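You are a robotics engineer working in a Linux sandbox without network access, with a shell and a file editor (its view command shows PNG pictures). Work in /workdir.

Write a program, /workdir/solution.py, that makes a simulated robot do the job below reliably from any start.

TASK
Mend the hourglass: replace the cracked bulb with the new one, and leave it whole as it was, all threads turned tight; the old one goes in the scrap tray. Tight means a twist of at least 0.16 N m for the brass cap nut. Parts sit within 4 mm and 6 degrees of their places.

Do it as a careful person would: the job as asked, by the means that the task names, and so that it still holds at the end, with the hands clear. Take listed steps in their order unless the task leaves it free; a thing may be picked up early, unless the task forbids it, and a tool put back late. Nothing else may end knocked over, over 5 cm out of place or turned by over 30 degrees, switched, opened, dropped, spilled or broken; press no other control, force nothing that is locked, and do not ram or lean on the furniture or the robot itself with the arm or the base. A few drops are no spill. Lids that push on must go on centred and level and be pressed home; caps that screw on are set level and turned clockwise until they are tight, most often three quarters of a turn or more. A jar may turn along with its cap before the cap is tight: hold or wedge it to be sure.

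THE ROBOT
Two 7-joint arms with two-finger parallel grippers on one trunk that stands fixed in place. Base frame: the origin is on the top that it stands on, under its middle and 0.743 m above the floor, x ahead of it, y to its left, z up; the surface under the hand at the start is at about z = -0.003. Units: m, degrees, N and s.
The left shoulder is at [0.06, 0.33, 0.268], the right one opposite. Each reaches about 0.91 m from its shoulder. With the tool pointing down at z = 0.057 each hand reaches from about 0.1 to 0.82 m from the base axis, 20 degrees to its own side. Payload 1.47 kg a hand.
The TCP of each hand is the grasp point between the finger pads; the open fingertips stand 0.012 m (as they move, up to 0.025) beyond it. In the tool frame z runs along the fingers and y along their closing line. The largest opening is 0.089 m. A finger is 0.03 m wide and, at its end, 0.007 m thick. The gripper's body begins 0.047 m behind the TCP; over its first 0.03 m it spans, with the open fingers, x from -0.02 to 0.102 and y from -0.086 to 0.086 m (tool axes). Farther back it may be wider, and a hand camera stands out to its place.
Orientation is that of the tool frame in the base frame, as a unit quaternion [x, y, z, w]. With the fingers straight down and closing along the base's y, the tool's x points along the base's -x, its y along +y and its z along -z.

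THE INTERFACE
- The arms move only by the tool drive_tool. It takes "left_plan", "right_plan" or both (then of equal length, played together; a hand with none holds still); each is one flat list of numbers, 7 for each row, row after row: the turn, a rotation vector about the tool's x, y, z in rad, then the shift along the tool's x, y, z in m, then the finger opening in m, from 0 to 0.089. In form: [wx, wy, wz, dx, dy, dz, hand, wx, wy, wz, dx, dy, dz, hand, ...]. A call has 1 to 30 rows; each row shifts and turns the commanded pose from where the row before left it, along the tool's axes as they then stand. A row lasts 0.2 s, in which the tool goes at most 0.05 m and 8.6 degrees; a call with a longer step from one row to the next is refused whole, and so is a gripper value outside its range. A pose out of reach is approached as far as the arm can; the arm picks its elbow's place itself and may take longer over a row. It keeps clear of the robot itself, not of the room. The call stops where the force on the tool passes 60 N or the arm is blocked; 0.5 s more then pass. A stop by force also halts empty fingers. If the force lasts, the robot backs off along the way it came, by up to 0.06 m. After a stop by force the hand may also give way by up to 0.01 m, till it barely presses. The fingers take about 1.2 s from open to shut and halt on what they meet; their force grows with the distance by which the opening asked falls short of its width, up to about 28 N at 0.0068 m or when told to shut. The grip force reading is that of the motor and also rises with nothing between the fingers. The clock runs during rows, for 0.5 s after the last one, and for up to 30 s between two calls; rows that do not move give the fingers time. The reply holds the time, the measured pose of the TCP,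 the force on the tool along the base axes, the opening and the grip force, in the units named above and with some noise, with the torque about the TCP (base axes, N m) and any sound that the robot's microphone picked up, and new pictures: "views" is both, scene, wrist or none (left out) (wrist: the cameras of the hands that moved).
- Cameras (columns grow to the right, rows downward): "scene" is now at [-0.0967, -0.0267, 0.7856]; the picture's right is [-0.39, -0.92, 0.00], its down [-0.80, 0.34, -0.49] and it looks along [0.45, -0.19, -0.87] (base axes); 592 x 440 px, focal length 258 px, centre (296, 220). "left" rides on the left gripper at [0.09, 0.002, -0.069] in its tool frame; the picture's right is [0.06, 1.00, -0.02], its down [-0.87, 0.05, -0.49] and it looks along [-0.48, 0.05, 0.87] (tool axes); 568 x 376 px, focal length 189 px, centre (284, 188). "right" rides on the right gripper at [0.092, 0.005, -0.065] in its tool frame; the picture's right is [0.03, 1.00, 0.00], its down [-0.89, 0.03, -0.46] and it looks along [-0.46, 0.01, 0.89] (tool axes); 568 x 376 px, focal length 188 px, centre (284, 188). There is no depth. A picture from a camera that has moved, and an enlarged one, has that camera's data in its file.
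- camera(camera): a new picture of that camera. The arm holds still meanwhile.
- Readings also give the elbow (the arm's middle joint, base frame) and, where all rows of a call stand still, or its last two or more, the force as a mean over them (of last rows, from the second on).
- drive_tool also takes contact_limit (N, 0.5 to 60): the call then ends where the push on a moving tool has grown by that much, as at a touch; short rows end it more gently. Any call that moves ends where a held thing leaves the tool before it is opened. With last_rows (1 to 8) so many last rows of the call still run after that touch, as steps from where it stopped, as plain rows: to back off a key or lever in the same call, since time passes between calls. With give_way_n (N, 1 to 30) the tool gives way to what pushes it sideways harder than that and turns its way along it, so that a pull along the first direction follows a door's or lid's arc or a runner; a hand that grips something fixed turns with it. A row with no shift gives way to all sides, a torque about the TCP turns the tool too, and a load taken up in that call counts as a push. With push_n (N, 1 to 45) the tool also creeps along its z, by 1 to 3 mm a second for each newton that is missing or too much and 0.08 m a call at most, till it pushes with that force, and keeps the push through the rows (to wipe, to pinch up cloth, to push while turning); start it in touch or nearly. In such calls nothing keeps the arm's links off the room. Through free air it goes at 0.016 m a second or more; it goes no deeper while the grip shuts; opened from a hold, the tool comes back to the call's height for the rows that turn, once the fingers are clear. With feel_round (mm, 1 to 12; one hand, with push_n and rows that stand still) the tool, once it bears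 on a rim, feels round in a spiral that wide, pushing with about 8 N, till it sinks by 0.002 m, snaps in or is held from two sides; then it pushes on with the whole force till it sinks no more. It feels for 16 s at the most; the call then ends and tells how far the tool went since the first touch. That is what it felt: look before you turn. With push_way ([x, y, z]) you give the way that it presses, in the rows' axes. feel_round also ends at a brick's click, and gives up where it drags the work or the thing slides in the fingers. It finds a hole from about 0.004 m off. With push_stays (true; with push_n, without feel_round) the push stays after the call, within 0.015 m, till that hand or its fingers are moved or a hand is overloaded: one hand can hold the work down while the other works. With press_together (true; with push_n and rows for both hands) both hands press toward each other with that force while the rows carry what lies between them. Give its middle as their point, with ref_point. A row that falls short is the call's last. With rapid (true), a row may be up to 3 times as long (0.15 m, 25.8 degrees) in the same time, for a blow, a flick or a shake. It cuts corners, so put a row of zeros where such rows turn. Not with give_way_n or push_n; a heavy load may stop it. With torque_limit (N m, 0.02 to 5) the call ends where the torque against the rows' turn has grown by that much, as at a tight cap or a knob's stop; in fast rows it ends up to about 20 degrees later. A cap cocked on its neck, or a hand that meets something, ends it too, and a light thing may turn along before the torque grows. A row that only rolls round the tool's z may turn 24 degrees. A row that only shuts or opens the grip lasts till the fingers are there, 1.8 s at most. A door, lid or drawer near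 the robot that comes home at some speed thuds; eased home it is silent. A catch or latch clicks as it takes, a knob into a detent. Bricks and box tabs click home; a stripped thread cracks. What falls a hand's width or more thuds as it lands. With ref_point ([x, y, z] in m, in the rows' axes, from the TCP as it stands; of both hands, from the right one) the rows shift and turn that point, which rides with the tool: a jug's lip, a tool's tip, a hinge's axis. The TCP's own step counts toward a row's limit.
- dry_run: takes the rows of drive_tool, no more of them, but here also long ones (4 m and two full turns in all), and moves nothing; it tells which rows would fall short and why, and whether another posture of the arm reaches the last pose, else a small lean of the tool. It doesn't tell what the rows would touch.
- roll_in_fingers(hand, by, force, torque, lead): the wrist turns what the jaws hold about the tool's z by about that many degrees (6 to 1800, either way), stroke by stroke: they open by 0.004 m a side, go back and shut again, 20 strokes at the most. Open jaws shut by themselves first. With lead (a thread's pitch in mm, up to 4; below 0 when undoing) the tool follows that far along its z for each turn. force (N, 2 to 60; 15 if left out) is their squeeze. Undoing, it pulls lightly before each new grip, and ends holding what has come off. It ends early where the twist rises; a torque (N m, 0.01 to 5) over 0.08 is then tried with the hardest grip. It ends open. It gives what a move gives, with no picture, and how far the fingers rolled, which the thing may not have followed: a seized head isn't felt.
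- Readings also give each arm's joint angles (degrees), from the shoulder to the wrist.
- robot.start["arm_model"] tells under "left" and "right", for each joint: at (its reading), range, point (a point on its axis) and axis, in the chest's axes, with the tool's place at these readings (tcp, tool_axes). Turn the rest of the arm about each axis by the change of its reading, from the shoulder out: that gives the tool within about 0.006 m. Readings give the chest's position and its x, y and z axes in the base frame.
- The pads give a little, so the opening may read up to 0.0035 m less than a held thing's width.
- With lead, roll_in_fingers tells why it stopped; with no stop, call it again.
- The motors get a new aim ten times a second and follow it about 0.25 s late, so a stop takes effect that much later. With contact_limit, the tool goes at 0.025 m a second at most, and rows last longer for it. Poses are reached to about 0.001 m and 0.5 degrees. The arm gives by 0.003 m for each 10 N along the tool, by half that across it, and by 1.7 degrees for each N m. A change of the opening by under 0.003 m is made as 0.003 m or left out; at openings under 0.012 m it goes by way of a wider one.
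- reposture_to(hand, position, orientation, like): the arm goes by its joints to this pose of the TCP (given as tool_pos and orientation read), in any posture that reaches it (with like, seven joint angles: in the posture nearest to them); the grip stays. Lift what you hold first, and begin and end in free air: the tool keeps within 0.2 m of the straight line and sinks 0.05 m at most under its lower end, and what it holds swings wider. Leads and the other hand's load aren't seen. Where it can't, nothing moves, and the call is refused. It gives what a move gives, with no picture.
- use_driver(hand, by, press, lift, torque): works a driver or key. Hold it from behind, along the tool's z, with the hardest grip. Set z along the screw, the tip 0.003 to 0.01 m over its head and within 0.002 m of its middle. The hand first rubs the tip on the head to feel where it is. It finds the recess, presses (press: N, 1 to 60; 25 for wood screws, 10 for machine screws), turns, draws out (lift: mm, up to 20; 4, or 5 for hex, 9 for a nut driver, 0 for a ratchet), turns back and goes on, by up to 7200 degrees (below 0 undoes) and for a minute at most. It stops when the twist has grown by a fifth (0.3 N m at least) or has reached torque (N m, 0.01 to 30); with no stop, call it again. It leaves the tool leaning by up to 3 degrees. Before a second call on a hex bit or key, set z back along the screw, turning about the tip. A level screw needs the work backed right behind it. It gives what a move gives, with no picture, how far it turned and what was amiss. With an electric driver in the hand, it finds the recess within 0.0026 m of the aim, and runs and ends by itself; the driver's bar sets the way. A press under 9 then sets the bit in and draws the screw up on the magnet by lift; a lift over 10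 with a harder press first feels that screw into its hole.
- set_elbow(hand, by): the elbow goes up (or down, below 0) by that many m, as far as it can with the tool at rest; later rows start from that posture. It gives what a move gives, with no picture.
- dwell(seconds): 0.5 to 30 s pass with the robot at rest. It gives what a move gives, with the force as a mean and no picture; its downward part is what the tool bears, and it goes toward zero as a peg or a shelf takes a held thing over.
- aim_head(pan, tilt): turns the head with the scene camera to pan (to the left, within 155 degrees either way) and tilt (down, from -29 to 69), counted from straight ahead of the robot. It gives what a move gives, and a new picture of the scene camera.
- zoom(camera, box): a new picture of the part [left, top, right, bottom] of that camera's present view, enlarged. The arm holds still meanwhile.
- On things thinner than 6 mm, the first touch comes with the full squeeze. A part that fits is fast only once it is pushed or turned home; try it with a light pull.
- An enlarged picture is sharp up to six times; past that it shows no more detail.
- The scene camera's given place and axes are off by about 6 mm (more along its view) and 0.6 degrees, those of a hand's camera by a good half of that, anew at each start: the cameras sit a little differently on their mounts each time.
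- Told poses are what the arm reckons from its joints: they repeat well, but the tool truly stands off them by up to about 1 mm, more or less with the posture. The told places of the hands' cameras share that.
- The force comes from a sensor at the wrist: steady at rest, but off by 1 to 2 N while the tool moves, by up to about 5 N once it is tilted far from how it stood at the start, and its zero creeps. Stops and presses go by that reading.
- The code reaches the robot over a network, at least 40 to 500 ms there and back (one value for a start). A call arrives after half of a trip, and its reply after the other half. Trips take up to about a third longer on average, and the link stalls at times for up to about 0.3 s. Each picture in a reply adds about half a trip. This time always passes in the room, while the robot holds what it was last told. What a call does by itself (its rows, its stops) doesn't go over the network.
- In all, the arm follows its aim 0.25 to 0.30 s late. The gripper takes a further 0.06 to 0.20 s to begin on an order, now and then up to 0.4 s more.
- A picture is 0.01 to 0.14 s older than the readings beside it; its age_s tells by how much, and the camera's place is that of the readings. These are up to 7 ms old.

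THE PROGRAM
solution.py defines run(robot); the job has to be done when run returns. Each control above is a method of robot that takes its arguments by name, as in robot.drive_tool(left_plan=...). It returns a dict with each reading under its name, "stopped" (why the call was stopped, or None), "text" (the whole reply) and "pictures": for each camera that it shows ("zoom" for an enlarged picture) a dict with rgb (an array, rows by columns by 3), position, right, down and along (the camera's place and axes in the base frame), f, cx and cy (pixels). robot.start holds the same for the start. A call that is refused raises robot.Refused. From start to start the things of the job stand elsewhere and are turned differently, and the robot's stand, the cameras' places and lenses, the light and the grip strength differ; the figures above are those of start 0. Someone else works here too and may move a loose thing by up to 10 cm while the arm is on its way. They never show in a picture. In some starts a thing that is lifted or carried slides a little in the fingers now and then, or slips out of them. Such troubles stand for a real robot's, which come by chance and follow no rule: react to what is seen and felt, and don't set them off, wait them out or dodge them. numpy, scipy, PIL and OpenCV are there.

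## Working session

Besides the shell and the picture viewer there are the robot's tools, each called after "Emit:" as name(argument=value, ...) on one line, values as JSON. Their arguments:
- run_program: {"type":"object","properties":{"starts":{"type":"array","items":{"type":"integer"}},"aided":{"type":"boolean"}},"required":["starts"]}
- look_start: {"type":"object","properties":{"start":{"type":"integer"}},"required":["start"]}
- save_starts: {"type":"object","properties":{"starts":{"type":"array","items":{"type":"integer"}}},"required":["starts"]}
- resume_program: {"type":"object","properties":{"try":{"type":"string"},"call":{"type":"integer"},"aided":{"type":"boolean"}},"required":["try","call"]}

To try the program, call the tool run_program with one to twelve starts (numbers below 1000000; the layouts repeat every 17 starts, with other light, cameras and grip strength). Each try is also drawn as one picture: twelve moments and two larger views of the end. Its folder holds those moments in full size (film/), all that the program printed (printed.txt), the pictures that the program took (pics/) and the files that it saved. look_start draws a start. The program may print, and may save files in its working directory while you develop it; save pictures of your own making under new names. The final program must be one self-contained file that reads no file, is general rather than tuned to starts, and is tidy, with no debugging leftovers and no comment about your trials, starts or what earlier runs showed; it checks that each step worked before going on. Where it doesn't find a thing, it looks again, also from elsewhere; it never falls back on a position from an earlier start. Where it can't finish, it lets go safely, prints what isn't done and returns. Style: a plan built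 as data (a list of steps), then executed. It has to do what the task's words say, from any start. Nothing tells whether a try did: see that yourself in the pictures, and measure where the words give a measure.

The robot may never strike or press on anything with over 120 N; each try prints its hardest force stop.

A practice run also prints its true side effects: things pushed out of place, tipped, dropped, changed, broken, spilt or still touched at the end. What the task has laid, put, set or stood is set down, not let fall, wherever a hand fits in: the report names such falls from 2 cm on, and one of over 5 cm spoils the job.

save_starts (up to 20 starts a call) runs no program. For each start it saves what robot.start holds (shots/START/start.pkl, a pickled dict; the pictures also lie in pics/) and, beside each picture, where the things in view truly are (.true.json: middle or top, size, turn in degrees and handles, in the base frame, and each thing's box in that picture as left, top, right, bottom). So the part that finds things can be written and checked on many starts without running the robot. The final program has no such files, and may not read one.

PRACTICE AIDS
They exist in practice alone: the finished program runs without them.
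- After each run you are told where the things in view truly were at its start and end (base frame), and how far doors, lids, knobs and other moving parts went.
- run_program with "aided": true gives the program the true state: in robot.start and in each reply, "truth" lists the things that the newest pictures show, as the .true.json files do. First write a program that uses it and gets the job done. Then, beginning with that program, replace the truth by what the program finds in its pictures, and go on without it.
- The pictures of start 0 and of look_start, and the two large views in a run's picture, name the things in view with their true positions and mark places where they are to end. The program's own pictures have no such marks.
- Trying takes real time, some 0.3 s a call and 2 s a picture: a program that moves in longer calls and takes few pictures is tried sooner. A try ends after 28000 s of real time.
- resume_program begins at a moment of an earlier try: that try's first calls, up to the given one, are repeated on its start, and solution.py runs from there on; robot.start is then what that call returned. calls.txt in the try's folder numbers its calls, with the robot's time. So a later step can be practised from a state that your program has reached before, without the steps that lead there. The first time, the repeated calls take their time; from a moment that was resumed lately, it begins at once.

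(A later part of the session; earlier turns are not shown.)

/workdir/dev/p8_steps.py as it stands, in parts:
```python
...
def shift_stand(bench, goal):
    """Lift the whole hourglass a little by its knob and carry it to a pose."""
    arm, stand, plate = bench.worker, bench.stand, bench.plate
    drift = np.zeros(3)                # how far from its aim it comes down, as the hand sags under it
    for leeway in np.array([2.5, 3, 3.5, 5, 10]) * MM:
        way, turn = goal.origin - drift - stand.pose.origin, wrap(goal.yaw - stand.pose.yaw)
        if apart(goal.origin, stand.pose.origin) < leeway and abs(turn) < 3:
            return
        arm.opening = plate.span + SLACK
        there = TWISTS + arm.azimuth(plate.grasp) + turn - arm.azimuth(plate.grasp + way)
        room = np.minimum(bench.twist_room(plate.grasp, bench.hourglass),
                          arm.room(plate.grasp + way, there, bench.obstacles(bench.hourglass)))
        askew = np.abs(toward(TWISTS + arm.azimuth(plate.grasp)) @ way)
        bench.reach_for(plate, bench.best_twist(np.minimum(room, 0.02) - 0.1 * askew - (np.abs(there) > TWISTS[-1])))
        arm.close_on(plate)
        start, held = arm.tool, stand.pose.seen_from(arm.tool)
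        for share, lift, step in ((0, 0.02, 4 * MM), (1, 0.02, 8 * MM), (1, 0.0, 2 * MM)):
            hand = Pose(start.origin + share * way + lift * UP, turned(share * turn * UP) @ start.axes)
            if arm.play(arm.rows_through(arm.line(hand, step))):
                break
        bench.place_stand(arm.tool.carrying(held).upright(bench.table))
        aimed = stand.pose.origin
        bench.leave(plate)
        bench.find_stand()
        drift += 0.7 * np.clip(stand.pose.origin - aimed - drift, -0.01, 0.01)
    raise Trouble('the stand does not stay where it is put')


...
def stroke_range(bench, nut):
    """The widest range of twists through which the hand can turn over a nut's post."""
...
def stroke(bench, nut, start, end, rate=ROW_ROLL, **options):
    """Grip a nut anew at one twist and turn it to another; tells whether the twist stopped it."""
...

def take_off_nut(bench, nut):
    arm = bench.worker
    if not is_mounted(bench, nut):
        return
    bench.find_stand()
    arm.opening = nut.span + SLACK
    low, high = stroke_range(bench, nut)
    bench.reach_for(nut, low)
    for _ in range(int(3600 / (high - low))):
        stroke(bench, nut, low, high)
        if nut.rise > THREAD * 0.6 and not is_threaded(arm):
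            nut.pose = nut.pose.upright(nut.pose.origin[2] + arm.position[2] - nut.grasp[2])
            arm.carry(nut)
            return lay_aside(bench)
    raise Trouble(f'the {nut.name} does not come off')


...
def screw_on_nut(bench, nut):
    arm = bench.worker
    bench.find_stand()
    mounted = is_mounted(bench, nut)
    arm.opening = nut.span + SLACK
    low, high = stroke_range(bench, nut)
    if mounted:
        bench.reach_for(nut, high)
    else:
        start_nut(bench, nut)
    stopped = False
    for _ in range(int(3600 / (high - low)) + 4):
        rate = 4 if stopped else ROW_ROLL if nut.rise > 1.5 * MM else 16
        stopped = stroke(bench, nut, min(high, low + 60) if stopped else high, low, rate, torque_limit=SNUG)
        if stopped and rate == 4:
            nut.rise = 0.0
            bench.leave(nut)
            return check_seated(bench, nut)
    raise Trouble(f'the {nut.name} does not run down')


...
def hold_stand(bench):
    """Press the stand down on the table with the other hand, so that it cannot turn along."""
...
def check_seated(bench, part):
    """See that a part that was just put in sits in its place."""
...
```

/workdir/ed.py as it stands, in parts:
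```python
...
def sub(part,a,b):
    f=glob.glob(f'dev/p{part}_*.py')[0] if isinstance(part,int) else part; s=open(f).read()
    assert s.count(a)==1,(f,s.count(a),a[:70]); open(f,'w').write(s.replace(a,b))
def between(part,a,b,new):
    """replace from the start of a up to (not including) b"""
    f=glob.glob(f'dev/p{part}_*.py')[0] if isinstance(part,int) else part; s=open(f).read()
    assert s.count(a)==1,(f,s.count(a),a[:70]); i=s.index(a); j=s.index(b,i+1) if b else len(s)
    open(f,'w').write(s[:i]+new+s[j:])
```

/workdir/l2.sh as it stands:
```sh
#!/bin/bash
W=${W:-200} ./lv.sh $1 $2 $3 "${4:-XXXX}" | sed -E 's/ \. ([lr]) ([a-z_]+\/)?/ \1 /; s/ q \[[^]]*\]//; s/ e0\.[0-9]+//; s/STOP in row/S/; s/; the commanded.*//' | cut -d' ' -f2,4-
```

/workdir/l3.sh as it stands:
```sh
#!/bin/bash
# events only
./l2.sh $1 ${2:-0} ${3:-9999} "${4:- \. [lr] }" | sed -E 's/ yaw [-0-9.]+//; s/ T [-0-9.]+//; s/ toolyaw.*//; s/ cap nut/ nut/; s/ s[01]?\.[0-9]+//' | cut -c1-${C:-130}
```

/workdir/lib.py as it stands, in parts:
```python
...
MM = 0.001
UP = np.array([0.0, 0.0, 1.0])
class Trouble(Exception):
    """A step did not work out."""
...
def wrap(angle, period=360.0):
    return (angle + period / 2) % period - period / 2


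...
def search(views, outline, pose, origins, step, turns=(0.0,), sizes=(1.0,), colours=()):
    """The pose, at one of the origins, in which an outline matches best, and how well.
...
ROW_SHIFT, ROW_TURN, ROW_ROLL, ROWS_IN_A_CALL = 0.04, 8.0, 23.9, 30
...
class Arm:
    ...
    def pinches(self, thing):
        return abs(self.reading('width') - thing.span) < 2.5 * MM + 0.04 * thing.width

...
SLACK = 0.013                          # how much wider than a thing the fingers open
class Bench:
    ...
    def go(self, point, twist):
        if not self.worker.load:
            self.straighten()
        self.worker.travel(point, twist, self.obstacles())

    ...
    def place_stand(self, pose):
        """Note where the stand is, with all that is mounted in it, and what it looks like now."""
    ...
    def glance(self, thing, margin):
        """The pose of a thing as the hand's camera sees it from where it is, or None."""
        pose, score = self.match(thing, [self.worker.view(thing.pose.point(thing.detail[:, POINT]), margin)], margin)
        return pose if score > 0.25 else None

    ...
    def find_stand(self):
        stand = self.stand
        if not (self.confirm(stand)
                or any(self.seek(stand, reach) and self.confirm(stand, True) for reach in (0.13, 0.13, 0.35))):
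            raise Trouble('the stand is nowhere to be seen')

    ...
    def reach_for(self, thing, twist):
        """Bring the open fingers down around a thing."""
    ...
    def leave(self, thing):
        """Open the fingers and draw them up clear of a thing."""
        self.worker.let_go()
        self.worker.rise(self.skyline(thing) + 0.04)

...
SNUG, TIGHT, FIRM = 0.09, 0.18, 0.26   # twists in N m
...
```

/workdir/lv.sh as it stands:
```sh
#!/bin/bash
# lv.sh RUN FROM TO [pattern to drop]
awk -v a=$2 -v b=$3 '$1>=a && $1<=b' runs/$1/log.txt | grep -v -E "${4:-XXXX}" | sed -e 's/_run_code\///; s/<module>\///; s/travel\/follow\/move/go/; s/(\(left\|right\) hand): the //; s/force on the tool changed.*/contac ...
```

```bash
cd /workdir; ./l3.sh 030_start128 360 582 | cut -c1-170
```

```text
362 fit match cork collar .85 [ .1835 -.1109 .1317] y30.6 t0.0 moved [ .2 -1.1 -.4] 
362 STEP 13 put on the top plate real 845
366 fit match stand .51 [ .1833 -.1098 -.0089] y30.6 t0.0 moved [-. . -.3] 
370 fit match top plate .50 [ .4405 .2705 -.0084] y143.3 t0.0 moved [.3 . .2] 
374 fit match top plate .65 [ .4404 .2706 -.0086] y143.1 t0.0 moved [-.1 .1 . ] 
377 fit pick top plate .63 [ .4406 .2706 -.0086] y143.1 t0.0 moved [.1 . . ] 
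379 SOUND ['heard: thud']
379 TROUBLE the top plate slipped out of the fingers
385 sight top plate .73 [ .4416 .2234 -.0086] t0
393 fit match top plate .65 [ .4424 .2209 -.0087] y19.2 t0.0 moved [ .5 .2 -.1] 
393 examine top plate True .63 [ .4424 .2209 -.0086] t0 h50 
397 fit match stand .52 [ .1832 -.1098 -.0091] y30.6 t0.0 moved [-.2 . -.5] 
401 fit match top plate .62 [ .4423 .2208 -.0085] y139.0 t0.0 moved [-.1 -.1 .1] 
403 fit match top plate .64 [ .4426 .2209 -.0086] y139.2 t0.0 moved [.4 .1 . ] 
406 fit pick top plate .68 [ .4417 .2207 -.0086] y139.2 t0.0 moved [-.5 -.1 . ] 
411 lowered .0
417 fit match top plate .58 [ .1839 -.111 .1431] y30.5 t0.0 moved [ .8 -1.2 . ] 
417 STEP 14 screw on the first nut real 930
421 fit match stand .56 [ .1842 -.1107 -.0088] y30.4 t0.0 moved [ 1. -.9 -.2] 
425 fit match first nut .53 [ .2146 .0454 -.0085] y-119.8 t0.0 moved [-.8 .6 .1] 
432 fit match first nut .59 [ .2151 .0454 -.0086] y-119.8 t0.0 moved [ .5 -. . ] 
442 lowered 1.9
447 fit match stand .57 [ .1829 -.1106 -.0086] y29.3 t0.0 moved [-1.3 .1 . ] | rise 4.1 
451 fit match stand .50 [ .1821 -.1105 -.0086] y28.4 t0.0 moved [-.8 .1 . ] | rise 3.3 
455 fit match stand .55 [ .181 -.1109 -.0086] y27.9 t0.0 moved [-1.1 -.3 . ] | rise 2.5 
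459 fit match stand .56 [ .1796 -.1101 -.0086] y26.6 t0.0 moved [-1.4 .8 . ] | rise 1.8 
463 fit match stand .54 [ .1789 -.1107 -.0086] y25.5 t0.0 moved [-.8 -.6 . ] | rise 1.0 
467 fit match stand .58 [ .1775 -.1099 -.0086] y24.3 t0.0 moved [-1.3 .8 . ] | rise .2 
471 fit match stand .57 [ .1762 -.1094 -.0086] y23.4 t0.0 moved [-1.3 .6 . ] | rise .0 
475 fit match stand .48 [ .1712 -.1002 -.0086] y11.0 t0.0 moved [-5. 9.1 . ] | rise .0 
479 fit match stand .24 [ .1755 -.1038 -.0086] y23.4 t0.0 moved [ 4.3 -3.5 . ] | rise .0 
479 TROUBLE the stand is no longer where it was seen
485 fit match stand .20 [ .1733 -.1071 -.0091] y19.2 t0.0 moved [ 2.1 -6.9 -.5] 
487 fit match stand .28 [ .1726 -.1067 -.0086] y18.6 t0.0 moved [-.7 .4 . ] 
492 fit match stand .62 [ .1721 -.1018 -.0086] y12.4 t0.0 moved [-1.2 5.3 . ] | rise .0 
495 fit match stand .13 [ .1858 -.1152 -.0086] y35.1 t0.0 moved [ 13.7 -13.4 . ] | rise .0 
495 TROUBLE the stand is no longer where it was seen
500 fit match stand .16 [ .1763 -.1102 -.0085] y20.9 t0.0 moved [ 4.2 -8.4 .1] 
504 spot stand .27 [ .2341 -.1418 -.0086] 
508 fit match stand .49 [ .2316 -.1407 -.0089] y-18.7 t0.0 moved [-2.5 1.1 -.3] 
512 fit match stand .44 [ .2318 -.1399 -.0086] y-18.7 t0.0 moved [.2 .8 . ] 
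514 TROUBLE the fingers lost the first nut
520 fit match stand .53 [ .2317 -.1348 -.0088] y-24.5 t0.0 moved [ .1 5.9 -.2] 
524 fit match first nut .17 [ .285 -.1574 .1588] y-24.5 t0.0 moved [ 8.2 -1.9 -. ] 
528 sight first nut .21 [ .2287 -.0876 .1639] t90
536 fit match first nut .51 [ .227 -.0864 .1549] y0.2 t0.0 moved [ .3 -. .4] 
536 examine first nut True .51 [ .227 -.0864 .1545] t0 h30 
543 TROUBLE the first nut does not come up
548 fit match stand .52 [ .2385 -.1346 -.0091] y-16.9 t0.0 moved [ 6.8 .2 -.5] 
552 fit match first nut .48 [ .2273 -.0865 .1546] y0.2 t0.2 moved [-.3 -.8 -1.2] 
562 TROUBLE the left arm fell short (stopped in row 14 force on the tool passed its limit at 98 N (the readings are from after the
564 TROUBLE the left arm fell short (stopped in row 8 force on the tool passed its limit at 91 N (the readings are from after the 
566 TROUBLE the left arm fell short (stopped in row 8 force on the tool passed its limit at 87 N (the readings are from after the 
568 REFUSED drive_tool ['travel','follow','move'] row 1 steps farther than a row can; nothing moved
568 TROUBLE the robot refused drive_tool (row 1 steps farther than a row can; nothing moved)
570 REFUSED drive_tool ['travel','follow','move'] row 1 steps farther than a row can; nothing moved
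570 TROUBLE the robot refused drive_tool (row 1 steps farther than a row can; nothing moved)
572 REFUSED drive_tool ['travel','follow','move'] row 1 steps farther than a row can; nothing moved
572 TROUBLE the robot refused drive_tool (row 1 steps farther than a row can; nothing moved)
574 REFUSED drive_tool ['travel','follow','move'] row 1 steps farther than a row can; nothing moved
574 TROUBLE the robot refused drive_tool (row 1 steps farther than a row can; nothing moved)
576 REFUSED drive_tool ['travel','follow','move'] row 1 steps farther than a row can; nothing moved
576 TROUBLE the robot refused drive_tool (row 1 steps farther than a row can; nothing moved)
581 STEP 21 let go of the stand real 1442
581 STEP 23 take the hands away real 1442
582 END real 1444
```

View /workdir/runs/030_start128/film.png

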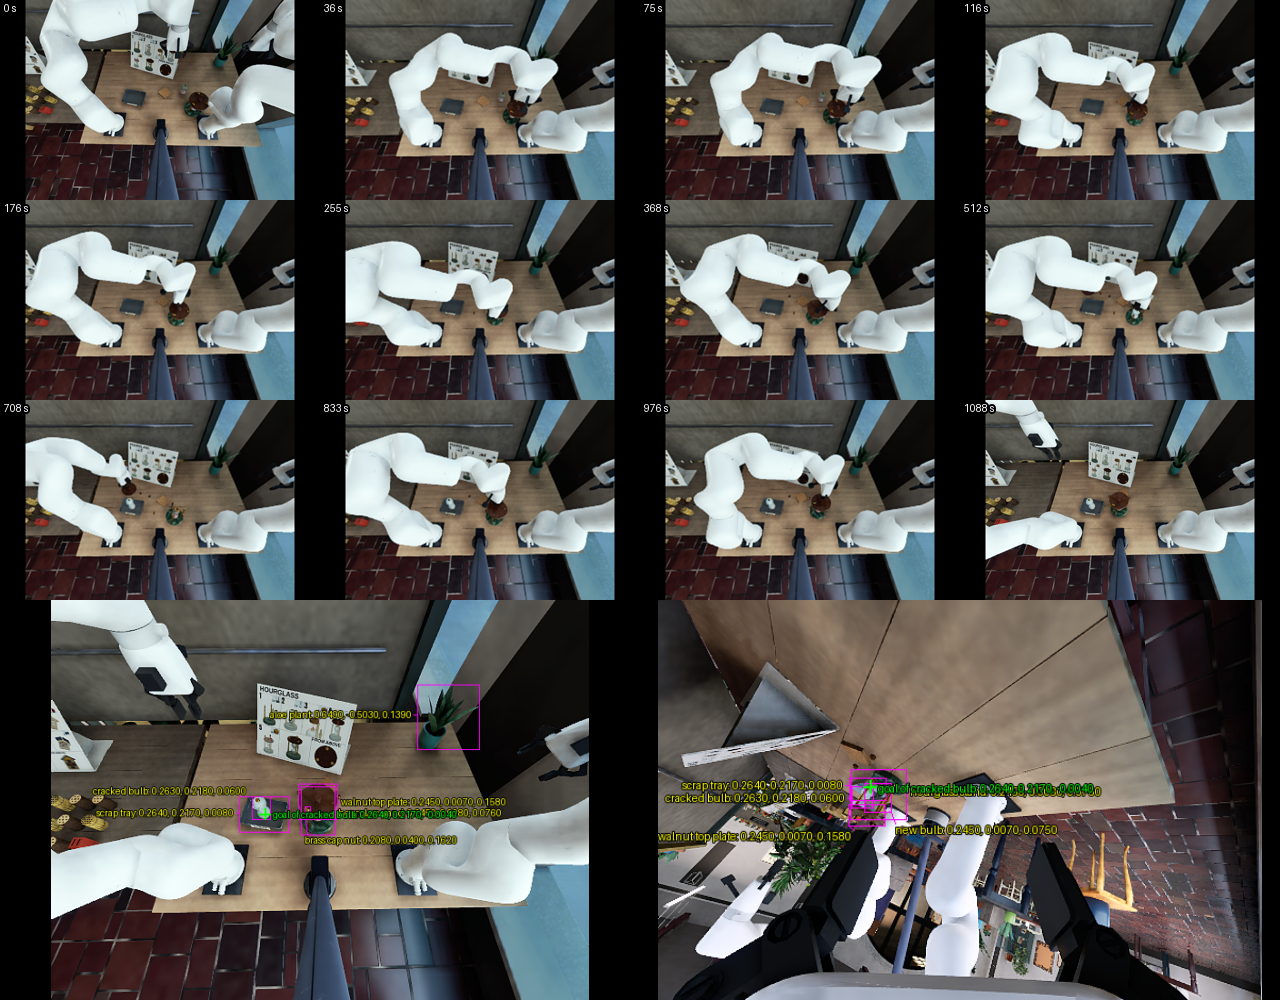

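```bash
cd /workdir; ./l2.sh 030_start128 440 566 | cut -c1-175
```

```text
440 l settle/move 1 [ .2266 -.0856 .2026] tw152 F [.1,-.1,-.6] T .01 w .0188
441 l lower/creep 20 [ .2268 -.0858 .1876] tw152 F [.6,-.6,0.3] T .0 w .0188 S 13 contact
442 l lower/creep 10 [ .2268 -.0858 .1876] tw152 F [.4,-.3,0.4] T -.01 w .0188 S 2 contact
442 lowered 1.9
443 l screw_on_nut/start_nut 14 [ .2271 -.0862 .1868] tw-152 F [-.1,0.3,2.6] T .03 w .0188
444 l is_threaded/creep 13 [ .2265 -.0853 .1868] tw-152 F [.0,0.5,-.3] T .0 w .0188 S 5 contact
445 l is_threaded/creep 13 [ .2265 -.0852 .1868] tw-152 F [-.2,0.6,-1.0] T .0 w .0188 S 3 contact
446 l screw_on_nut/stroke 15 [ .2264 -.086 .1866] tw152 F [-.1,-.3,-.2] T .0 w .0319
447 fit match stand .57 [ .1829 -.1106 -.0086] y29.3 t0.0 s0.954 moved [-1.3 .1 . ] | rise 4.1 
448 l settle/move 1 [ .2266 -.0859 .1854] tw152 F [.3,-.5,0.0] T .01 w .0319
449 l screw_on_nut/stroke 15 [ .2263 -.0863 .184 ] tw-152 F [-.2,0.5,0.7] T .0 w .0188
450 l screw_on_nut/stroke 15 [ .2268 -.0866 .1832] tw153 F [.4,0.1,-.1] T .01 w .0316
451 fit match stand .50 [ .1821 -.1105 -.0086] y28.4 t0.0 s0.954 moved [-.8 .1 . ] | rise 3.3 
452 l settle/move 1 [ .2255 -.0868 .1845] tw152 F [.6,0.0,-.6] T .0 w .0316
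453 l screw_on_nut/stroke 15 [ .225 -.0864 .1835] tw-152 F [.1,-.3,-.1] T .0 w .0188
454 l screw_on_nut/stroke 15 [ .2252 -.0867 .183 ] tw152 F [.2,0.1,-.1] T .01 w .0311
455 fit match stand .55 [ .181 -.1109 -.0086] y27.9 t0.0 s0.954 moved [-1.1 -.3 . ] | rise 2.5 
456 l settle/move 1 [ .2253 -.088 .184 ] tw152 F [.1,0.0,-.3] T .0 w .0311
457 l screw_on_nut/stroke 15 [ .225 -.0878 .183 ] tw-152 F [.2,-1.0,3.1] T .03 w .0188
458 l screw_on_nut/stroke 15 [ .2251 -.0875 .1823] tw152 F [.1,-.1,-.3] T .01 w .0316
459 fit match stand .56 [ .1796 -.1101 -.0086] y26.6 t0.0 s0.954 moved [-1.4 .8 . ] | rise 1.8 
460 l settle/move 1 [ .2242 -.0877 .1821] tw152 F [.4,-.2,0.0] T .01 w .0316
461 l screw_on_nut/stroke 15 [ .2242 -.0881 .1821] tw-152 F [-.2,-.2,2.8] T .03 w .0188
462 l screw_on_nut/stroke 15 [ .2241 -.0878 .1814] tw153 F [-.2,-.1,0.1] T .0 w .0319
463 fit match stand .54 [ .1789 -.1107 -.0086] y25.5 t0.0 s0.954 moved [-.8 -.6 . ] | rise 1.0 
464 l settle/move 1 [ .2239 -.0891 .1822] tw152 F [.1,0.1,-.4] T .0 w .0319
465 l screw_on_nut/stroke 22 [ .2237 -.0886 .1811] tw-152 F [.1,-.4,0.2] T .03 w .0185
466 l screw_on_nut/stroke 15 [ .2234 -.089 .1816] tw152 F [.3,0.2,0.1] T .01 w .0316
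467 fit match stand .58 [ .1775 -.1099 -.0086] y24.3 t0.0 s0.954 moved [-1.3 .8 . ] | rise .2 
468 l settle/move 1 [ .2224 -.0895 .1817] tw152 F [.2,0.1,-.2] T .01 w .0316
469 l screw_on_nut/stroke 22 [ .2228 -.0896 .1807] tw-152 F [.2,-.5,-.4] T .03 w .0185
470 l screw_on_nut/stroke 15 [ .2232 -.0896 .1824] tw152 F [.1,-.1,-.2] T .01 w .0311
471 fit match stand .57 [ .1762 -.1094 -.0086] y23.4 t0.0 s0.954 moved [-1.3 .6 . ] | rise .0 
472 l settle/move 1 [ .2218 -.0898 .181 ] tw152 F [-.1,-.1,-.1] T .01 w .0311
473 l screw_on_nut/stroke 22 [ .2212 -.0902 .1806] tw-105 F [-.2,-.3,-.4] T .01 w .0188 S 21 torque grew by the amount asked
474 l screw_on_nut/stroke 3 [ .2214 -.0902 .1805] tw-92 F [.1,0.0,0.1] T .01 w .0316
475 fit match stand .48 [ .1712 -.1002 -.0086] y11.0 t0.0 s0.954 moved [-5. 9.1 . ] | rise .0 
476 l settle/move 1 [ .2201 -.0912 .1814] tw-92 F [.2,-.1,0.0] T .01 w .0316
477 l screw_on_nut/stroke 17 [ .2201 -.0911 .1814] tw-152 F [.4,0.0,0.0] T .0 w .0188
478 l screw_on_nut/stroke 15 [ .2202 -.0908 .181 ] tw152 F [-.2,-.3,-.3] T .0 w .0311
479 fit match stand .24 [ .1755 -.1038 -.0086] y23.4 t0.0 s0.954 moved [ 4.3 -3.5 . ] | rise .0 
479 TROUBLE the stand is no longer where it was seen
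480 l follow/move 3 [ .22 -.0901 .2705] tw152 F [.0,0.4,0.1] T .0 w .0311
481 l straighten/reposture 0 [ .2199 -.0911 .2697] tw152 F [-.3,-.3,-.5] T .01 w .0311
482 l go 5 [ .1717 -.1003 .2487] tw96 F [.2,0.0,0.1] T .01 w .0504
484 l go 10 [ .1719 -.0998 .2485] tw-88 F [.1,-.3,0.3] T .01 w .0504
485 fit match stand .20 [ .1733 -.1071 -.0091] y19.2 t0.0 s0.954 moved [ 2.1 -6.9 -.5] 
486 l go 14 [ .2202 -.0901 .2059] tw152 F [-.1,0.5,0.1] T .01 w .0311
487 fit match stand .28 [ .1726 -.1067 -.0086] y18.6 t0.0 s0.954 moved [-.7 .4 . ] 
488 l reach_for/creep 7 [ .22 -.0898 .1813] tw152 F [.3,0.0,0.1] T .01 w .0311
489 l settle/move 1 [ .2203 -.0909 .1816] tw152 F [.6,-.1,-.4] T .01 w .0311
490 l screw_on_nut/stroke 22 [ .2206 -.0909 .1815] tw-152 F [-.5,0.8,0.2] T -.03 w .0185
491 l screw_on_nut/stroke 15 [ .2206 -.0904 .1811] tw152 F [.3,0.1,0.0] T .01 w .0316
492 fit match stand .62 [ .1721 -.1018 -.0086] y12.4 t0.0 s0.954 moved [-1.2 5.3 . ] | rise .0 
493 l screw_on_nut/stroke 22 [ .2205 -.0909 .1808] tw-152 F [.1,-.6,-.1] T -.04 w .0185
494 l screw_on_nut/stroke 15 [ .2207 -.0908 .1809] tw152 F [-.2,0.1,-.2] T .01 w .0316
495 fit match stand .13 [ .1858 -.1152 -.0086] y35.1 t0.0 s0.954 moved [ 13.7 -13.4 . ] | rise .0 
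495 TROUBLE the stand is no longer where it was seen
496 l follow/move 3 [ .2215 -.0914 .27 ] tw152 F [.0,0.3,-.4] T .01 w .0311
497 l go 5 [ .172 -.1024 .2486] tw96 F [.1,0.3,0.0] T .01 w .0504
499 l go 10 [ .1725 -.1024 .2483] tw-88 F [.1,0.2,-.1] T .01 w .0504
500 fit match stand .16 [ .1763 -.1102 -.0085] y20.9 t0.0 s0.954 moved [ 4.2 -8.4 .1] 
501 l go 10 [ .2684 -.1573 .2904] tw37 F [.2,0.3,0.2] T .01 w .0885
503 l go 9 [.2006 .004 .2916] tw142 F [.0,0.1,-.1] T .01 w .0885
504 spot stand .27 [ .2341 -.1418 -.0086] s0.95 
505 l go 7 [ .2344 -.1417 .2479] tw96 F [-.3,0.3,0.0] T .02 w .0885
507 l go 10 [ .2348 -.1416 .2483] tw-88 F [-.1,-.2,-.2] T .01 w .0885
508 fit match stand .49 [ .2316 -.1407 -.0089] y-18.7 t0.0 s0.954 moved [-2.5 1.1 -.3] 
509 l follow/move 1 [ .2359 -.1419 .2751] tw-88 F [.0,0.2,-.3] T .01 w .0311
510 l straighten/reposture 0 [ .2346 -.1414 .2751] tw-88 F [.2,0.2,-.4] T .01 w .0311
511 l go 14 [ .2784 -.1567 .2048] tw152 F [.4,0.2,-.5] T .02 w .0311
512 fit match stand .44 [ .2318 -.1399 -.0086] y-18.7 t0.0 s0.954 moved [.2 .8 . ] 
513 l reach_for/creep 7 [ .2786 -.157 .1806] tw152 F [.2,0.3,-.2] T .01 w .0311
514 l screw_on_nut/stroke 21 [ .2785 -.157 .1805] tw-152 F [.1,0.1,-.3] T -.01 w .0053
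514 TROUBLE the fingers lost the first cap nut
515 l _lg/let_go 2 [ .2785 -.157 .1805] tw-152 F [.1,0.2,-.3] T .01 w .0179
516 l follow/move 3 [ .2788 -.1562 .2699] tw-152 F [.0,0.0,0.1] T .01 w .0179
517 l go 5 [ .2321 -.1396 .2475] tw-88 F [.1,0.0,-.1] T .01 w .0501
519 l go 10 [ .2323 -.1405 .2481] tw88 F [.1,0.4,-.4] T .01 w .0501
520 fit match stand .53 [ .2317 -.1348 -.0088] y-24.5 t0.0 s0.954 moved [ .1 5.9 -.2] 
521 l go 3 [ .277 -.1551 .249 ] tw88 F [.2,0.0,-.2] T .02 w .0501
523 l go 10 [ .277 -.1554 .2489] tw-96 F [.1,0.0,-.1] T .01 w .0501
524 fit match first cap nut .17 [ .285 -.1574 .1588] y-24.5 t0.0 s0.954 moved [ 8.2 -1.9 -. ] 
525 l go 11 [ .385 -.1855 .291 ] tw43 F [.2,0.3,-.3] T .01 w .0879
527 l go 9 [ .2506 -.0503 .2905] tw152 F [.3,0.4,0.0] T .01 w .0879
528 sight first cap nut .21 [ .2287 -.0876 .1639] t90
529 l go 6 [ .2373 -.0876 .2483] tw96 F [.1,0.2,0.3] T .01 w .0879
531 l go 10 [ .2366 -.0875 .2484] tw-88 F [-.2,0.3,-.4] T .02 w .0879
533 l go 2 [ .2276 -.0864 .2482] tw-88 F [.0,0.4,-.1] T .01 w .0879
535 l go 10 [ .2273 -.0864 .2478] tw88 F [.2,0.3,-.3] T .0 w .0879
536 fit match first cap nut .51 [ .227 -.0864 .1549] y0.2 t0.0 s0.954 moved [ .3 -. .4] 
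536 examine first cap nut True .51 [ .227 -.0864 .1545] t0 h30 
537 l go 6 [ .2275 -.0862 .2697] tw-7 F [.3,0.1,-.4] T .01 w .0319
538 l gather/move 1 [ .2276 -.0861 .2696] tw-7 F [.3,0.0,-.1] T .01 w .0319
539 l gather/creep 18 [ .2276 -.086 .181 ] tw-7 F [.2,0.2,-.4] T .01 w .0319
540 l retrieve/gather 2 [ .2275 -.0861 .1811] tw-7 F [-.1,0.2,0.2] T -.07 w .0188
541 l gather/creep 8 [ .2269 -.0857 .1813] tw-7 F [-.5,0.2,-.2] T .03 w .0185 S 3 contact
542 l gather/creep 8 [ .2276 -.0857 .1824] tw-7 F [.1,0.7,-6.7] T -.02 w .0185 S 4 contact
543 l _lg/let_go 2 [ .2276 -.0863 .1818] tw-7 F [-.1,0.5,-.2] T .02 w .0316
543 TROUBLE the first cap nut does not come up
544 l follow/move 3 [ .2275 -.0862 .272 ] tw-7 F [.3,0.2,-.5] T .02 w .0316
545 l go 6 [ .231 -.1355 .2483] tw-88 F [.1,0.1,0.1] T .02 w .0496
547 l go 10 [ .2315 -.1352 .2488] tw88 F [.2,0.1,0.3] T .0 w .0496
548 fit match stand .52 [ .2385 -.1346 -.0091] y-16.9 t0.0 s0.954 moved [ 6.8 .2 -.5] 
549 l go 3 [ .2274 -.0864 .248 ] tw88 F [.1,0.4,-.4] T .01 w .0496
551 l go 10 [ .2275 -.0862 .2484] tw-96 F [-.2,0.0,-.3] T .0 w .0496
552 fit match first cap nut .48 [ .2273 -.0865 .1546] y0.2 t0.2 s0.954 moved [-.3 -.8 -1.2] 
553 l go 6 [ .2277 -.0871 .2699] tw-7 F [.3,0.1,-.4] T .01 w .0316
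554 l gather/move 1 [ .2278 -.0871 .2698] tw-7 F [.1,0.0,-.3] T .01 w .0316
555 l settle/move 1 [ .2263 -.0872 .2696] tw-7 F [.3,-.1,-.1] T .01 w .0316
556 l settle/move 1 [ .2276 -.086 .2697] tw-7 F [.0,0.4,-.3] T .01 w .0316
557 l gather/creep 18 [ .2277 -.0858 .1822] tw-7 F [.0,0.2,0.1] T .02 w .0316
558 l retrieve/gather 2 [ .2277 -.0859 .1823] tw-7 F [.0,0.6,0.7] T -.05 w .0185
559 l gather/creep 8 [ .2269 -.0856 .182 ] tw-7 F [-.2,-.4,0.2] T -.03 w .0185 S 3 contact
560 l gather/creep 8 [ .2275 -.0854 .1853] tw-7 F [-.1,0.1,-7.8] T -.01 w .0185 S 4 contact
561 l gather/creep 7 [ .2278 -.0858 .2108] tw-7 F [.4,0.3,-12.9] T .01 w .0188
562 l go 15 [.2263 .026 .1822] tw16 F [.8,-1.2,-8.5] T .0 w .0185 {'stops so far': '1,the hardest at 98 N'} S 14 force on the tool passed its limit 
562 TROUBLE the left arm fell short (stopped in row 14 force on the tool passed its limit at 98 N (the readings are from after the stop)
563 l free_hand/creep 7 [.2254 .0267 .1999] tw16 F [.3,0.1,-10.8] T .01 w .0185 {'stops so far': '1,the hardest at 98 N'}
564 l go 9 [.2246 .0286 .1808] tw80 F [.3,-.2,-5.7] T .02 w .0188 {'stops so far': '2,the hardest at 98 N'} S 8 force on the tool passed its limit 
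564 TROUBLE the left arm fell short (stopped in row 8 force on the tool passed its limit at 91 N (the readings are from after the stop)
565 l free_hand/creep 7 [.2232 .0291 .1993] tw80 F [-.1,0.2,-10.9] T .01 w .0185 {'stops so far': '2,the hardest at 98 N'}
566 l go 9 [.2247 .0271 .1807] tw16 F [.2,0.8,-4.1] T .04 w .0185 {'stops so far': '3,the hardest at 98 N'} S 8 force on the tool passed its limit a
566 TROUBLE the left arm fell short (stopped in row 8 force on the tool passed its limit at 87 N (the readings are from after the stop)
```

```bash
cd /workdir
./l2.sh 030_start130 650 725 | cut -c1-160
```

```text
650 l follow/move 1 [ .3305 -.1087 .2348] tw12 F [-.2,2.7,0.0] T -.02 w .0332 oF [-2.3,-2.4,20.9]
650 STEP 21 let go of the stand real 1762
651 l go 20 [.3557 .3309 .4228] tw0 F [-.7,2.4,0.8] T .0 w .0332 oF [-2.4,-2.8,21.2]
652 r release_stand/move 7 [ .2824 -.065 .0643] tw-141 F [-.9,-.3,0.0] T .04 w .0
653 r release_stand/move 1 [ .2823 -.064 .0722] tw-140 F [-.9,-.3,0.1] T .02 w .0
654 r release_stand/move 3 [ .231 -.0679 .0847] tw-147 F [-.9,-.3,-.2] T .04 w .0
655 r release_stand/move 8 [ .2302 -.0683 .2748] tw-147 F [-.5,-.1,-.5] T .01 w .0
656 r release_stand/reposture 0 [ .3742 -.4955 .4377] tw5 F [-1.1,-.3,-.2] T -.03 w .0
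656 STEP 22 put the hourglass back in its place real 1779
657 l go 17 [ .3528 -.0609 .2701] tw88 F [-1.0,2.3,0.8] T -.01 w .0504
659 l go 10 [ .3522 -.0604 .2699] tw-88 F [-.7,2.7,0.8] T -.01 w .0504
660 fit match stand .48 [ .3519 -.0601 -.0016] y6.1 t0.0 s1.030 moved [-.3 .4 .6] 
661 l follow/move 1 [ .3535 -.0602 .275 ] tw-88 F [-.2,2.2,0.5] T .0 w .0372
662 l straighten/reposture 0 [ .352 -.0601 .2749] tw-88 F [-.8,2.5,0.2] T -.01 w .0372
663 l go 7 [ .3522 -.0602 .2267] tw-0 F [-.6,2.1,1.3] T -.01 w .0372
664 fit match stand .45 [ .3528 -.0612 -.0022] y4.8 t0.0 s1.030 moved [ .9 -1.1 . ] 
665 l reach_for/creep 7 [ .3528 -.0608 .2013] tw-0 F [-.9,2.6,0.9] T .0 w .0372
666 l settle/move 1 [ .3515 -.0595 .2014] tw-0 F [-.9,2.6,0.9] T -.01 w .0372
667 l settle/move 1 [ .3516 -.0608 .2027] tw-0 F [-.7,2.8,0.7] T -.03 w .0372
668 l settle/move 1 [ .3527 -.0597 .2013] tw-1 F [-1.0,2.8,0.4] T -.01 w .0372
669 l shift_stand/close_on 2 [ .3523 -.0601 .2013] tw0 F [-2.1,1.9,0.8] T .05 w .0244
670 l put_back/shift_stand 5 [ .3537 -.0602 .2222] tw0 F [-.6,2.6,1.0] T -.01 w .0 S 5 held thing left the tool
671 l _lg/let_go 2 [ .3537 -.0603 .2223] tw0 F [-.7,2.7,0.4] T -.01 w .0128
672 l follow/move 1 [ .3536 -.06 .235 ] tw0 F [-.7,2.5,0.4] T -.01 w .0128
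673 l go 6 [ .3537 -.0607 .2695] tw88 F [-.7,2.7,0.7] T -.01 w .0499
675 l go 10 [ .3537 -.0608 .2695] tw-88 F [-.5,2.4,0.5] T -.01 w .0499
676 fit match stand .47 [ .3524 -.0588 -.0016] y10.6 t0.0 s1.030 moved [-1.4 2.1 .6] 
677 l go 7 [ .3525 -.0586 .2264] tw-0 F [-.5,2.7,0.9] T -.01 w .0381
678 fit match stand .42 [ .3532 -.0593 -.0022] y11.4 t0.0 s1.030 moved [ .7 -.5 . ] 
679 l reach_for/creep 7 [ .3528 -.059 .2014] tw-0 F [-.8,2.6,0.7] T .0 w .0381
680 l shift_stand/close_on 2 [ .3527 -.059 .2016] tw-0 F [-.9,2.6,0.9] T -.11 w .024
681 l put_back/shift_stand 5 [ .3535 -.0594 .2223] tw-0 F [-.9,2.7,0.5] T -.01 w .0 S 5 held thing left the tool
682 l _lg/let_go 2 [ .3536 -.0592 .2223] tw-0 F [-1.0,2.6,0.5] T -.01 w .0128
683 l follow/move 1 [ .3532 -.0592 .2344] tw-0 F [-.5,2.4,0.2] T -.02 w .0128
684 l go 6 [ .3536 -.06 .27 ] tw-88 F [-.8,2.6,0.5] T -.01 w .0499
686 l go 10 [ .3537 -.0599 .2696] tw88 F [-.6,2.7,0.3] T -.01 w .0499
687 fit match stand .50 [ .3523 -.0581 -.0018] y10.3 t0.0 s1.030 moved [-1.7 1.5 .4] 
688 l go 7 [ .3517 -.0581 .2268] tw0 F [-.6,2.5,0.4] T -.02 w .0381
689 fit match stand .38 [ .3525 -.058 -.0022] y10.3 t0.0 s1.030 moved [.2 .1 . ] 
690 l reach_for/creep 7 [ .3525 -.0582 .201 ] tw0 F [-.8,2.8,0.6] T -.01 w .0381
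691 l shift_stand/close_on 2 [ .3525 -.0582 .2013] tw0 F [-.8,2.8,0.8] T -.13 w .024
692 l put_back/shift_stand 5 [ .3529 -.0586 .2231] tw0 F [-.6,2.8,0.4] T -.01 w .0 S 5 held thing left the tool
693 l _lg/let_go 2 [ .353 -.0586 .2231] tw0 F [-.8,2.4,0.6] T -.01 w .0128
694 l follow/move 1 [ .3527 -.0582 .2345] tw0 F [-.5,2.7,0.3] T -.01 w .0128
695 l go 6 [ .353 -.0589 .2694] tw88 F [-.8,2.6,0.5] T -.01 w .0499
697 l go 10 [ .3528 -.0589 .2698] tw-88 F [-1.0,2.7,0.6] T -.02 w .0499
698 fit match stand .47 [ .351 -.0573 -.0023] y10.1 t0.0 s1.030 moved [-2.2 1.9 -.1] 
699 l go 7 [ .3503 -.0574 .2266] tw0 F [-.7,2.6,0.7] T -.01 w .0381
700 l settle/move 1 [ .3512 -.0569 .2262] tw-0 F [-.5,2.6,0.5] T .0 w .0381
701 fit match stand .42 [ .3514 -.0575 -.0022] y9.5 t0.0 s1.030 moved [ .3 -.2 . ] 
702 l reach_for/creep 7 [ .3514 -.0573 .2015] tw-0 F [-.8,2.4,0.7] T -.01 w .0381
703 l shift_stand/close_on 2 [ .3513 -.0575 .2017] tw-0 F [-1.5,1.5,0.8] T .05 w .024
704 l put_back/shift_stand 6 [ .3525 -.0578 .2228] tw-0 F [-1.1,2.8,0.4] T .01 w .0 S 6 held thing left the tool
705 l _lg/let_go 2 [ .3525 -.0579 .2228] tw-0 F [-.7,2.8,0.7] T .0 w .0128
706 l follow/move 1 [ .3521 -.0575 .2347] tw-0 F [-.5,2.2,0.2] T -.01 w .0128
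707 l go 6 [ .3525 -.0586 .2704] tw-88 F [-.5,2.6,0.9] T -.01 w .0499
709 l go 10 [ .353 -.0586 .2699] tw88 F [-.8,2.6,0.7] T .01 w .0499
710 fit match stand .48 [ .3509 -.0564 -.0024] y9.9 t0.0 s1.030 moved [-1.9 1.9 -.2] 
711 l go 7 [ .3507 -.0566 .2266] tw0 F [-.9,2.5,0.3] T .0 w .0381
712 fit match stand .44 [ .3509 -.0564 -.0022] y9.7 t0.0 s1.030 moved [ .1 -. . ] 
713 l reach_for/creep 7 [ .3508 -.0565 .2011] tw0 F [-1.1,2.5,0.8] T -.01 w .0381
714 l shift_stand/close_on 2 [ .3508 -.0564 .2012] tw0 F [-.7,2.6,0.9] T .09 w .024
715 l put_back/shift_stand 5 [ .3515 -.0565 .2227] tw0 F [-.7,2.6,0.7] T .0 w .0 S 5 held thing left the tool
716 l _lg/let_go 2 [ .3515 -.0565 .2226] tw0 F [-.8,2.8,0.5] T -.01 w .0128
717 l follow/move 1 [ .3512 -.0568 .2349] tw0 F [-1.3,2.5,0.5] T .0 w .0128
718 l go 6 [ .3517 -.0569 .2701] tw88 F [-1.1,2.8,0.6] T -.01 w .0499
720 l go 10 [ .3517 -.057 .2696] tw-88 F [-1.2,2.7,0.4] T .0 w .0499
721 fit match stand .47 [ .3501 -.0553 -.0023] y10.4 t0.0 s1.030 moved [-1.7 1.8 -.1] 
721 TROUBLE the stand does not stay where it is put
722 l go 2 [ .3499 -.0552 .2695] tw-88 F [-.8,2.8,0.7] T .0 w .0499
724 l go 10 [ .3502 -.0551 .2703] tw88 F [-1.2,2.8,0.5] T -.02 w .0499
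725 fit match stand .50 [ .3502 -.0549 -.0019] y10.6 t0.0 s1.030 moved [.1 .4 .3] 
```

```bash
cd /workdir; cat > g2.py <<'E'
import glob,re,numpy as np
first=[];seat=[];false=0;fast=0;sc={'on2':[],'off2':[],'gl':[]}
for f in sorted(glob.glob('runs/02[35679]_*/log.txt')+glob.glob('runs/030_*/log.txt')):
    step=-1;yaw=None;k=0;stop=None
    for l in open(f):
        m=re.search(r'STEP (\d+)',l)
        if m: step=int(m.group(1));k=0;stop=None
        m=re.search(r'fit match stand (\S+) .*? y(-?[\d.]+) ',l)
        if m:
            y=float(m.group(2)); s=float(m.group(1))
            if '| rise' in l:
                d=(y-yaw+180)%360-180
                if 4<=step<=6 and k==0: first.append((d,f))
                if 14<=step<=16 and stop: seat.append((d,f))
                k+=1; sc['gl'].append((s,f,l.split()[0]))
            else: sc['off2' if 8<=step<=13 else 'on2'].append((s,f,l.split()[0]))
            yaw=y
        if 14<=step<=16 and 'stroke' in l and re.search(r'w 0\.0[12]',l):
            s='torque grew' in l
            if stop and not s: false+=1
            fast+=1; stop=s
print('first undo turn',np.percentile([a for a,_ in first],[0,50,90,99,100]),sorted(first)[-5:])
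print('turn at stop',np.percentile([a for a,_ in seat],[0,5,25,50,90,100]),sorted(seat)[:8])
print('strokes',fast,'false',false)
for k,v in sc.items(): print(k,len(v),[(a,b[5:-8],c) for a,b,c in sorted(v)[:12]])
E
python g2.py; grep -n "THREAD\|PITCH" dev/p[1-4]*
```

```text
first undo turn [-1.     0.1    0.6   10.964 24.3  ] [(3.9000000000000057, 'runs/029_start128/log.txt'), (8.0, 'runs/030_start128/log.txt'), (9.199999999999989, 'runs/030_start128/log.txt'), (17.599999999999994, 'runs/029_start128/log.txt'), (24.30000000000001, 'runs/023_start43/log.txt')]
turn at stop [-12.7   -9.05  -2.05  -0.7    0.6   17.7 ] [(-12.699999999999989, 'runs/029_start116/log.txt'), (-12.400000000000006, 'runs/030_start128/log.txt'), (-11.900000000000006, 'runs/026_start108/log.txt'), (-10.599999999999994, 'runs/030_start136/log.txt'), (-10.0, 'runs/026_start111/log.txt'), (-9.800000000000011, 'runs/023_start50/log.txt'), (-9.800000000000011, 'runs/026_start102/log.txt'), (-9.300000000000011, 'runs/026_start102/log.txt')]
strokes 1186 false 3
on2 1699 [(0.16, '026_start111', '908'), (0.16, '030_start128', '500'), (0.2, '030_start128', '485'), (0.28, '029_start118', '25'), (0.28, '030_start128', '487'), (0.3, '029_start118', '25'), (0.31, '029_start128', '23'), (0.32, '029_start120', '23'), (0.33, '023_start39', '23'), (0.34, '023_start39', '23'), (0.34, '029_start120', '23'), (0.35, '023_start0', '26')]
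off2 323 [(0.42, '030_start137', '330'), (0.45, '026_start102', '222'), (0.46, '023_start49', '196'), (0.46, '025_start59', '249'), (0.46, '026_start101', '253'), (0.46, '026_start102', '198'), (0.46, '030_start137', '299'), (0.47, '023_start49', '220'), (0.47, '026_start107', '244'), (0.47, '030_start130', '247'), (0.47, '030_start137', '367'), (0.48, '023_start34', '203')]
gl 2513 [(0.13, '030_start128', '495'), (0.24, '030_start128', '479'), (0.25, '029_start116', '419'), (0.29, '030_start138', '466'), (0.31, '026_start109', '521'), (0.32, '030_start130', '129'), (0.32, '030_start138', '480'), (0.32, '030_start138', '483'), (0.33, '023_start39', '519'), (0.33, '023_start43', '179'), (0.33, '026_start107', '522'), (0.33, '026_start109', '665')]
dev/p2_shapes.py:55:PITCH = 0.9 * MM
dev/p2_shapes.py:56:THREAD = 4.5 * MM                      # a nut keeps to its thread at least this far over its seat
```

```bash
cd /workdir; mkdir -p dev/old8; cp dev/p[1-8]_*.py dev/old8/; python - <<'E'
from ed import *
# sliding the stand
sub(8,'''    """Lift the whole hourglass a little by its knob and carry it to a pose."""
    arm, stand, plate = bench.worker, bench.stand, bench.plate
''','''    """Carry the whole hourglass to a pose by its knob or, where the grip does not bear it, slide it there."""
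    arm, stand, plate = bench.worker, bench.stand, bench.plate
    height = 0.02
''')
sub(8,'np.array([2.5, 3, 3.5, 5, 10])','np.array([2.5, 3, 3.5, 3.5, 5, 10])')
sub(8,'((0, 0.02, 4 * MM), (1, 0.02, 8 * MM), (1, 0.0, 2 * MM))','((0, height, 4 * MM), (1, height, 8 * MM), (1, 0.0, 2 * MM))')
sub(8,'''                break
        bench.place_stand(arm.tool''','''                break
        if not arm.pinches(plate):
            height = 0.4 * height
        bench.place_stand(arm.tool''')
# running a nut down
between(8,'''    stopped = False
    for _ in range(int(3600 / (high - low)) + 4):''','''    raise Trouble(f'the {nut.name} does not run down')''','''    for _ in range(int(3600 / (high - low))):
        if stroke(bench, nut, high, low, ROW_ROLL if nut.rise > 1.5 * MM else 16, torque_limit=SNUG):
            bench.leave(nut)
            return check_seated(bench, nut)
''')
# loosening
sub(8,'''def take_off_nut(bench, nut):''','''def reach_for_nut(bench, nut, sweep):
    """Bring the fingers around a seated nut, ready for a stroke by an angle; gives the stroke's two twists."""
    bench.worker.opening = nut.span + SLACK
    low, high = stroke_range(bench, nut)
    start, end = np.clip((low + high + np.array([-sweep, sweep])) / 2, low, high)
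    bench.go(nut.grasp + 0.04 * UP, start)
    bench.place_stand(bench.glance(bench.stand, 0.02) or bench.stand.pose)
    bench.reach_for(nut, start)
    return start, end


def loosen_nut(bench, nut):
    """Undo a nut by a little. Where the stand turns along, the other hand holds it for the next try."""
    start, end = reach_for_nut(bench, nut, 40)
    before = bench.stand.pose.yaw
    stroke(bench, nut, start, end)
    bench.leave(nut)
    bench.find_stand()
    if wrap(bench.stand.pose.yaw - before) > 0.6 * (end - start):
        hold_stand(bench)
        raise Trouble(f'the stand turns along with the {nut.name}')


def take_off_nut(bench, nut):''')
E
sed -n '/^def screw_on_nut/,/^def hold_poses/p' dev/p8_steps.py; cat ed.py; python - <<'E'
import re,glob
v=[]
for f in sorted(glob.glob('runs/02[35679]_*/log.txt')+glob.glob('runs/030_*/log.txt')):
    for l in open(f):
        m=re.search(r'^ *(\d+) .*fit match stand (\S+) .*moved \[([^\]]+)\]',l)
        if m and int(m.group(1))>32 and '| rise' not in l:
            mv=[float(x) for x in m.group(3).split()]
            v.append((float(m.group(2)),f[5:-8],m.group(1),mv))
for x in sorted(v)[:14]: print(x)
E
```

```text
def screw_on_nut(bench, nut):
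    arm = bench.worker
    bench.find_stand()
    mounted = is_mounted(bench, nut)
    arm.opening = nut.span + SLACK
    low, high = stroke_range(bench, nut)
    if mounted:
        bench.reach_for(nut, high)
    else:
        start_nut(bench, nut)
    for _ in range(int(3600 / (high - low))):
        if stroke(bench, nut, high, low, ROW_ROLL if nut.rise > 1.5 * MM else 16, torque_limit=SNUG):
            bench.leave(nut)
            return check_seated(bench, nut)
    raise Trouble(f'the {nut.name} does not run down')


def hold_poses(bench, pose):
import glob
def sub(part,a,b):
    f=glob.glob(f'dev/p{part}_*.py')[0] if isinstance(part,int) else part; s=open(f).read()
    assert s.count(a)==1,(f,s.count(a),a[:70]); open(f,'w').write(s.replace(a,b))
def between(part,a,b,new):
    """replace from the start of a up to (not including) b"""
    f=glob.glob(f'dev/p{part}_*.py')[0] if isinstance(part,int) else part; s=open(f).read()
    assert s.count(a)==1,(f,s.count(a),a[:70]); i=s.index(a); j=s.index(b,i+1) if b else len(s)
    open(f,'w').write(s[:i]+new+s[j:])
(0.16, '026_start111', '908', [2.9, 21.5, 0.7])
(0.16, '030_start128', '500', [4.2, -8.4, 0.1])
(0.2, '030_start128', '485', [2.1, -6.9, -0.5])
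(0.28, '030_start128', '487', [-0.7, 0.4, 0.0])
(0.37, '025_start57', '833', [0.3, -0.3, 0.0])
(0.37, '029_start112', '548', [0.1, 0.3, 0.0])
(0.38, '030_start130', '689', [0.2, 0.1, 0.0])
(0.39, '026_start111', '861', [0.4, -0.0, 0.0])
(0.4, '030_start138', '94', [-0.2, -0.6, 0.0])
(0.41, '026_start105', '494', [-0.1, 0.3, 0.0])
(0.41, '030_start130', '636', [0.0, -0.1, 0.0])
(0.41, '030_start130', '944', [0.0, -0.1, 0.0])
(0.41, '030_start130', '992', [-0.1, 0.8, 0.0])
(0.41, '030_start137', '644', [0.7, -0.8, 1.6])
```

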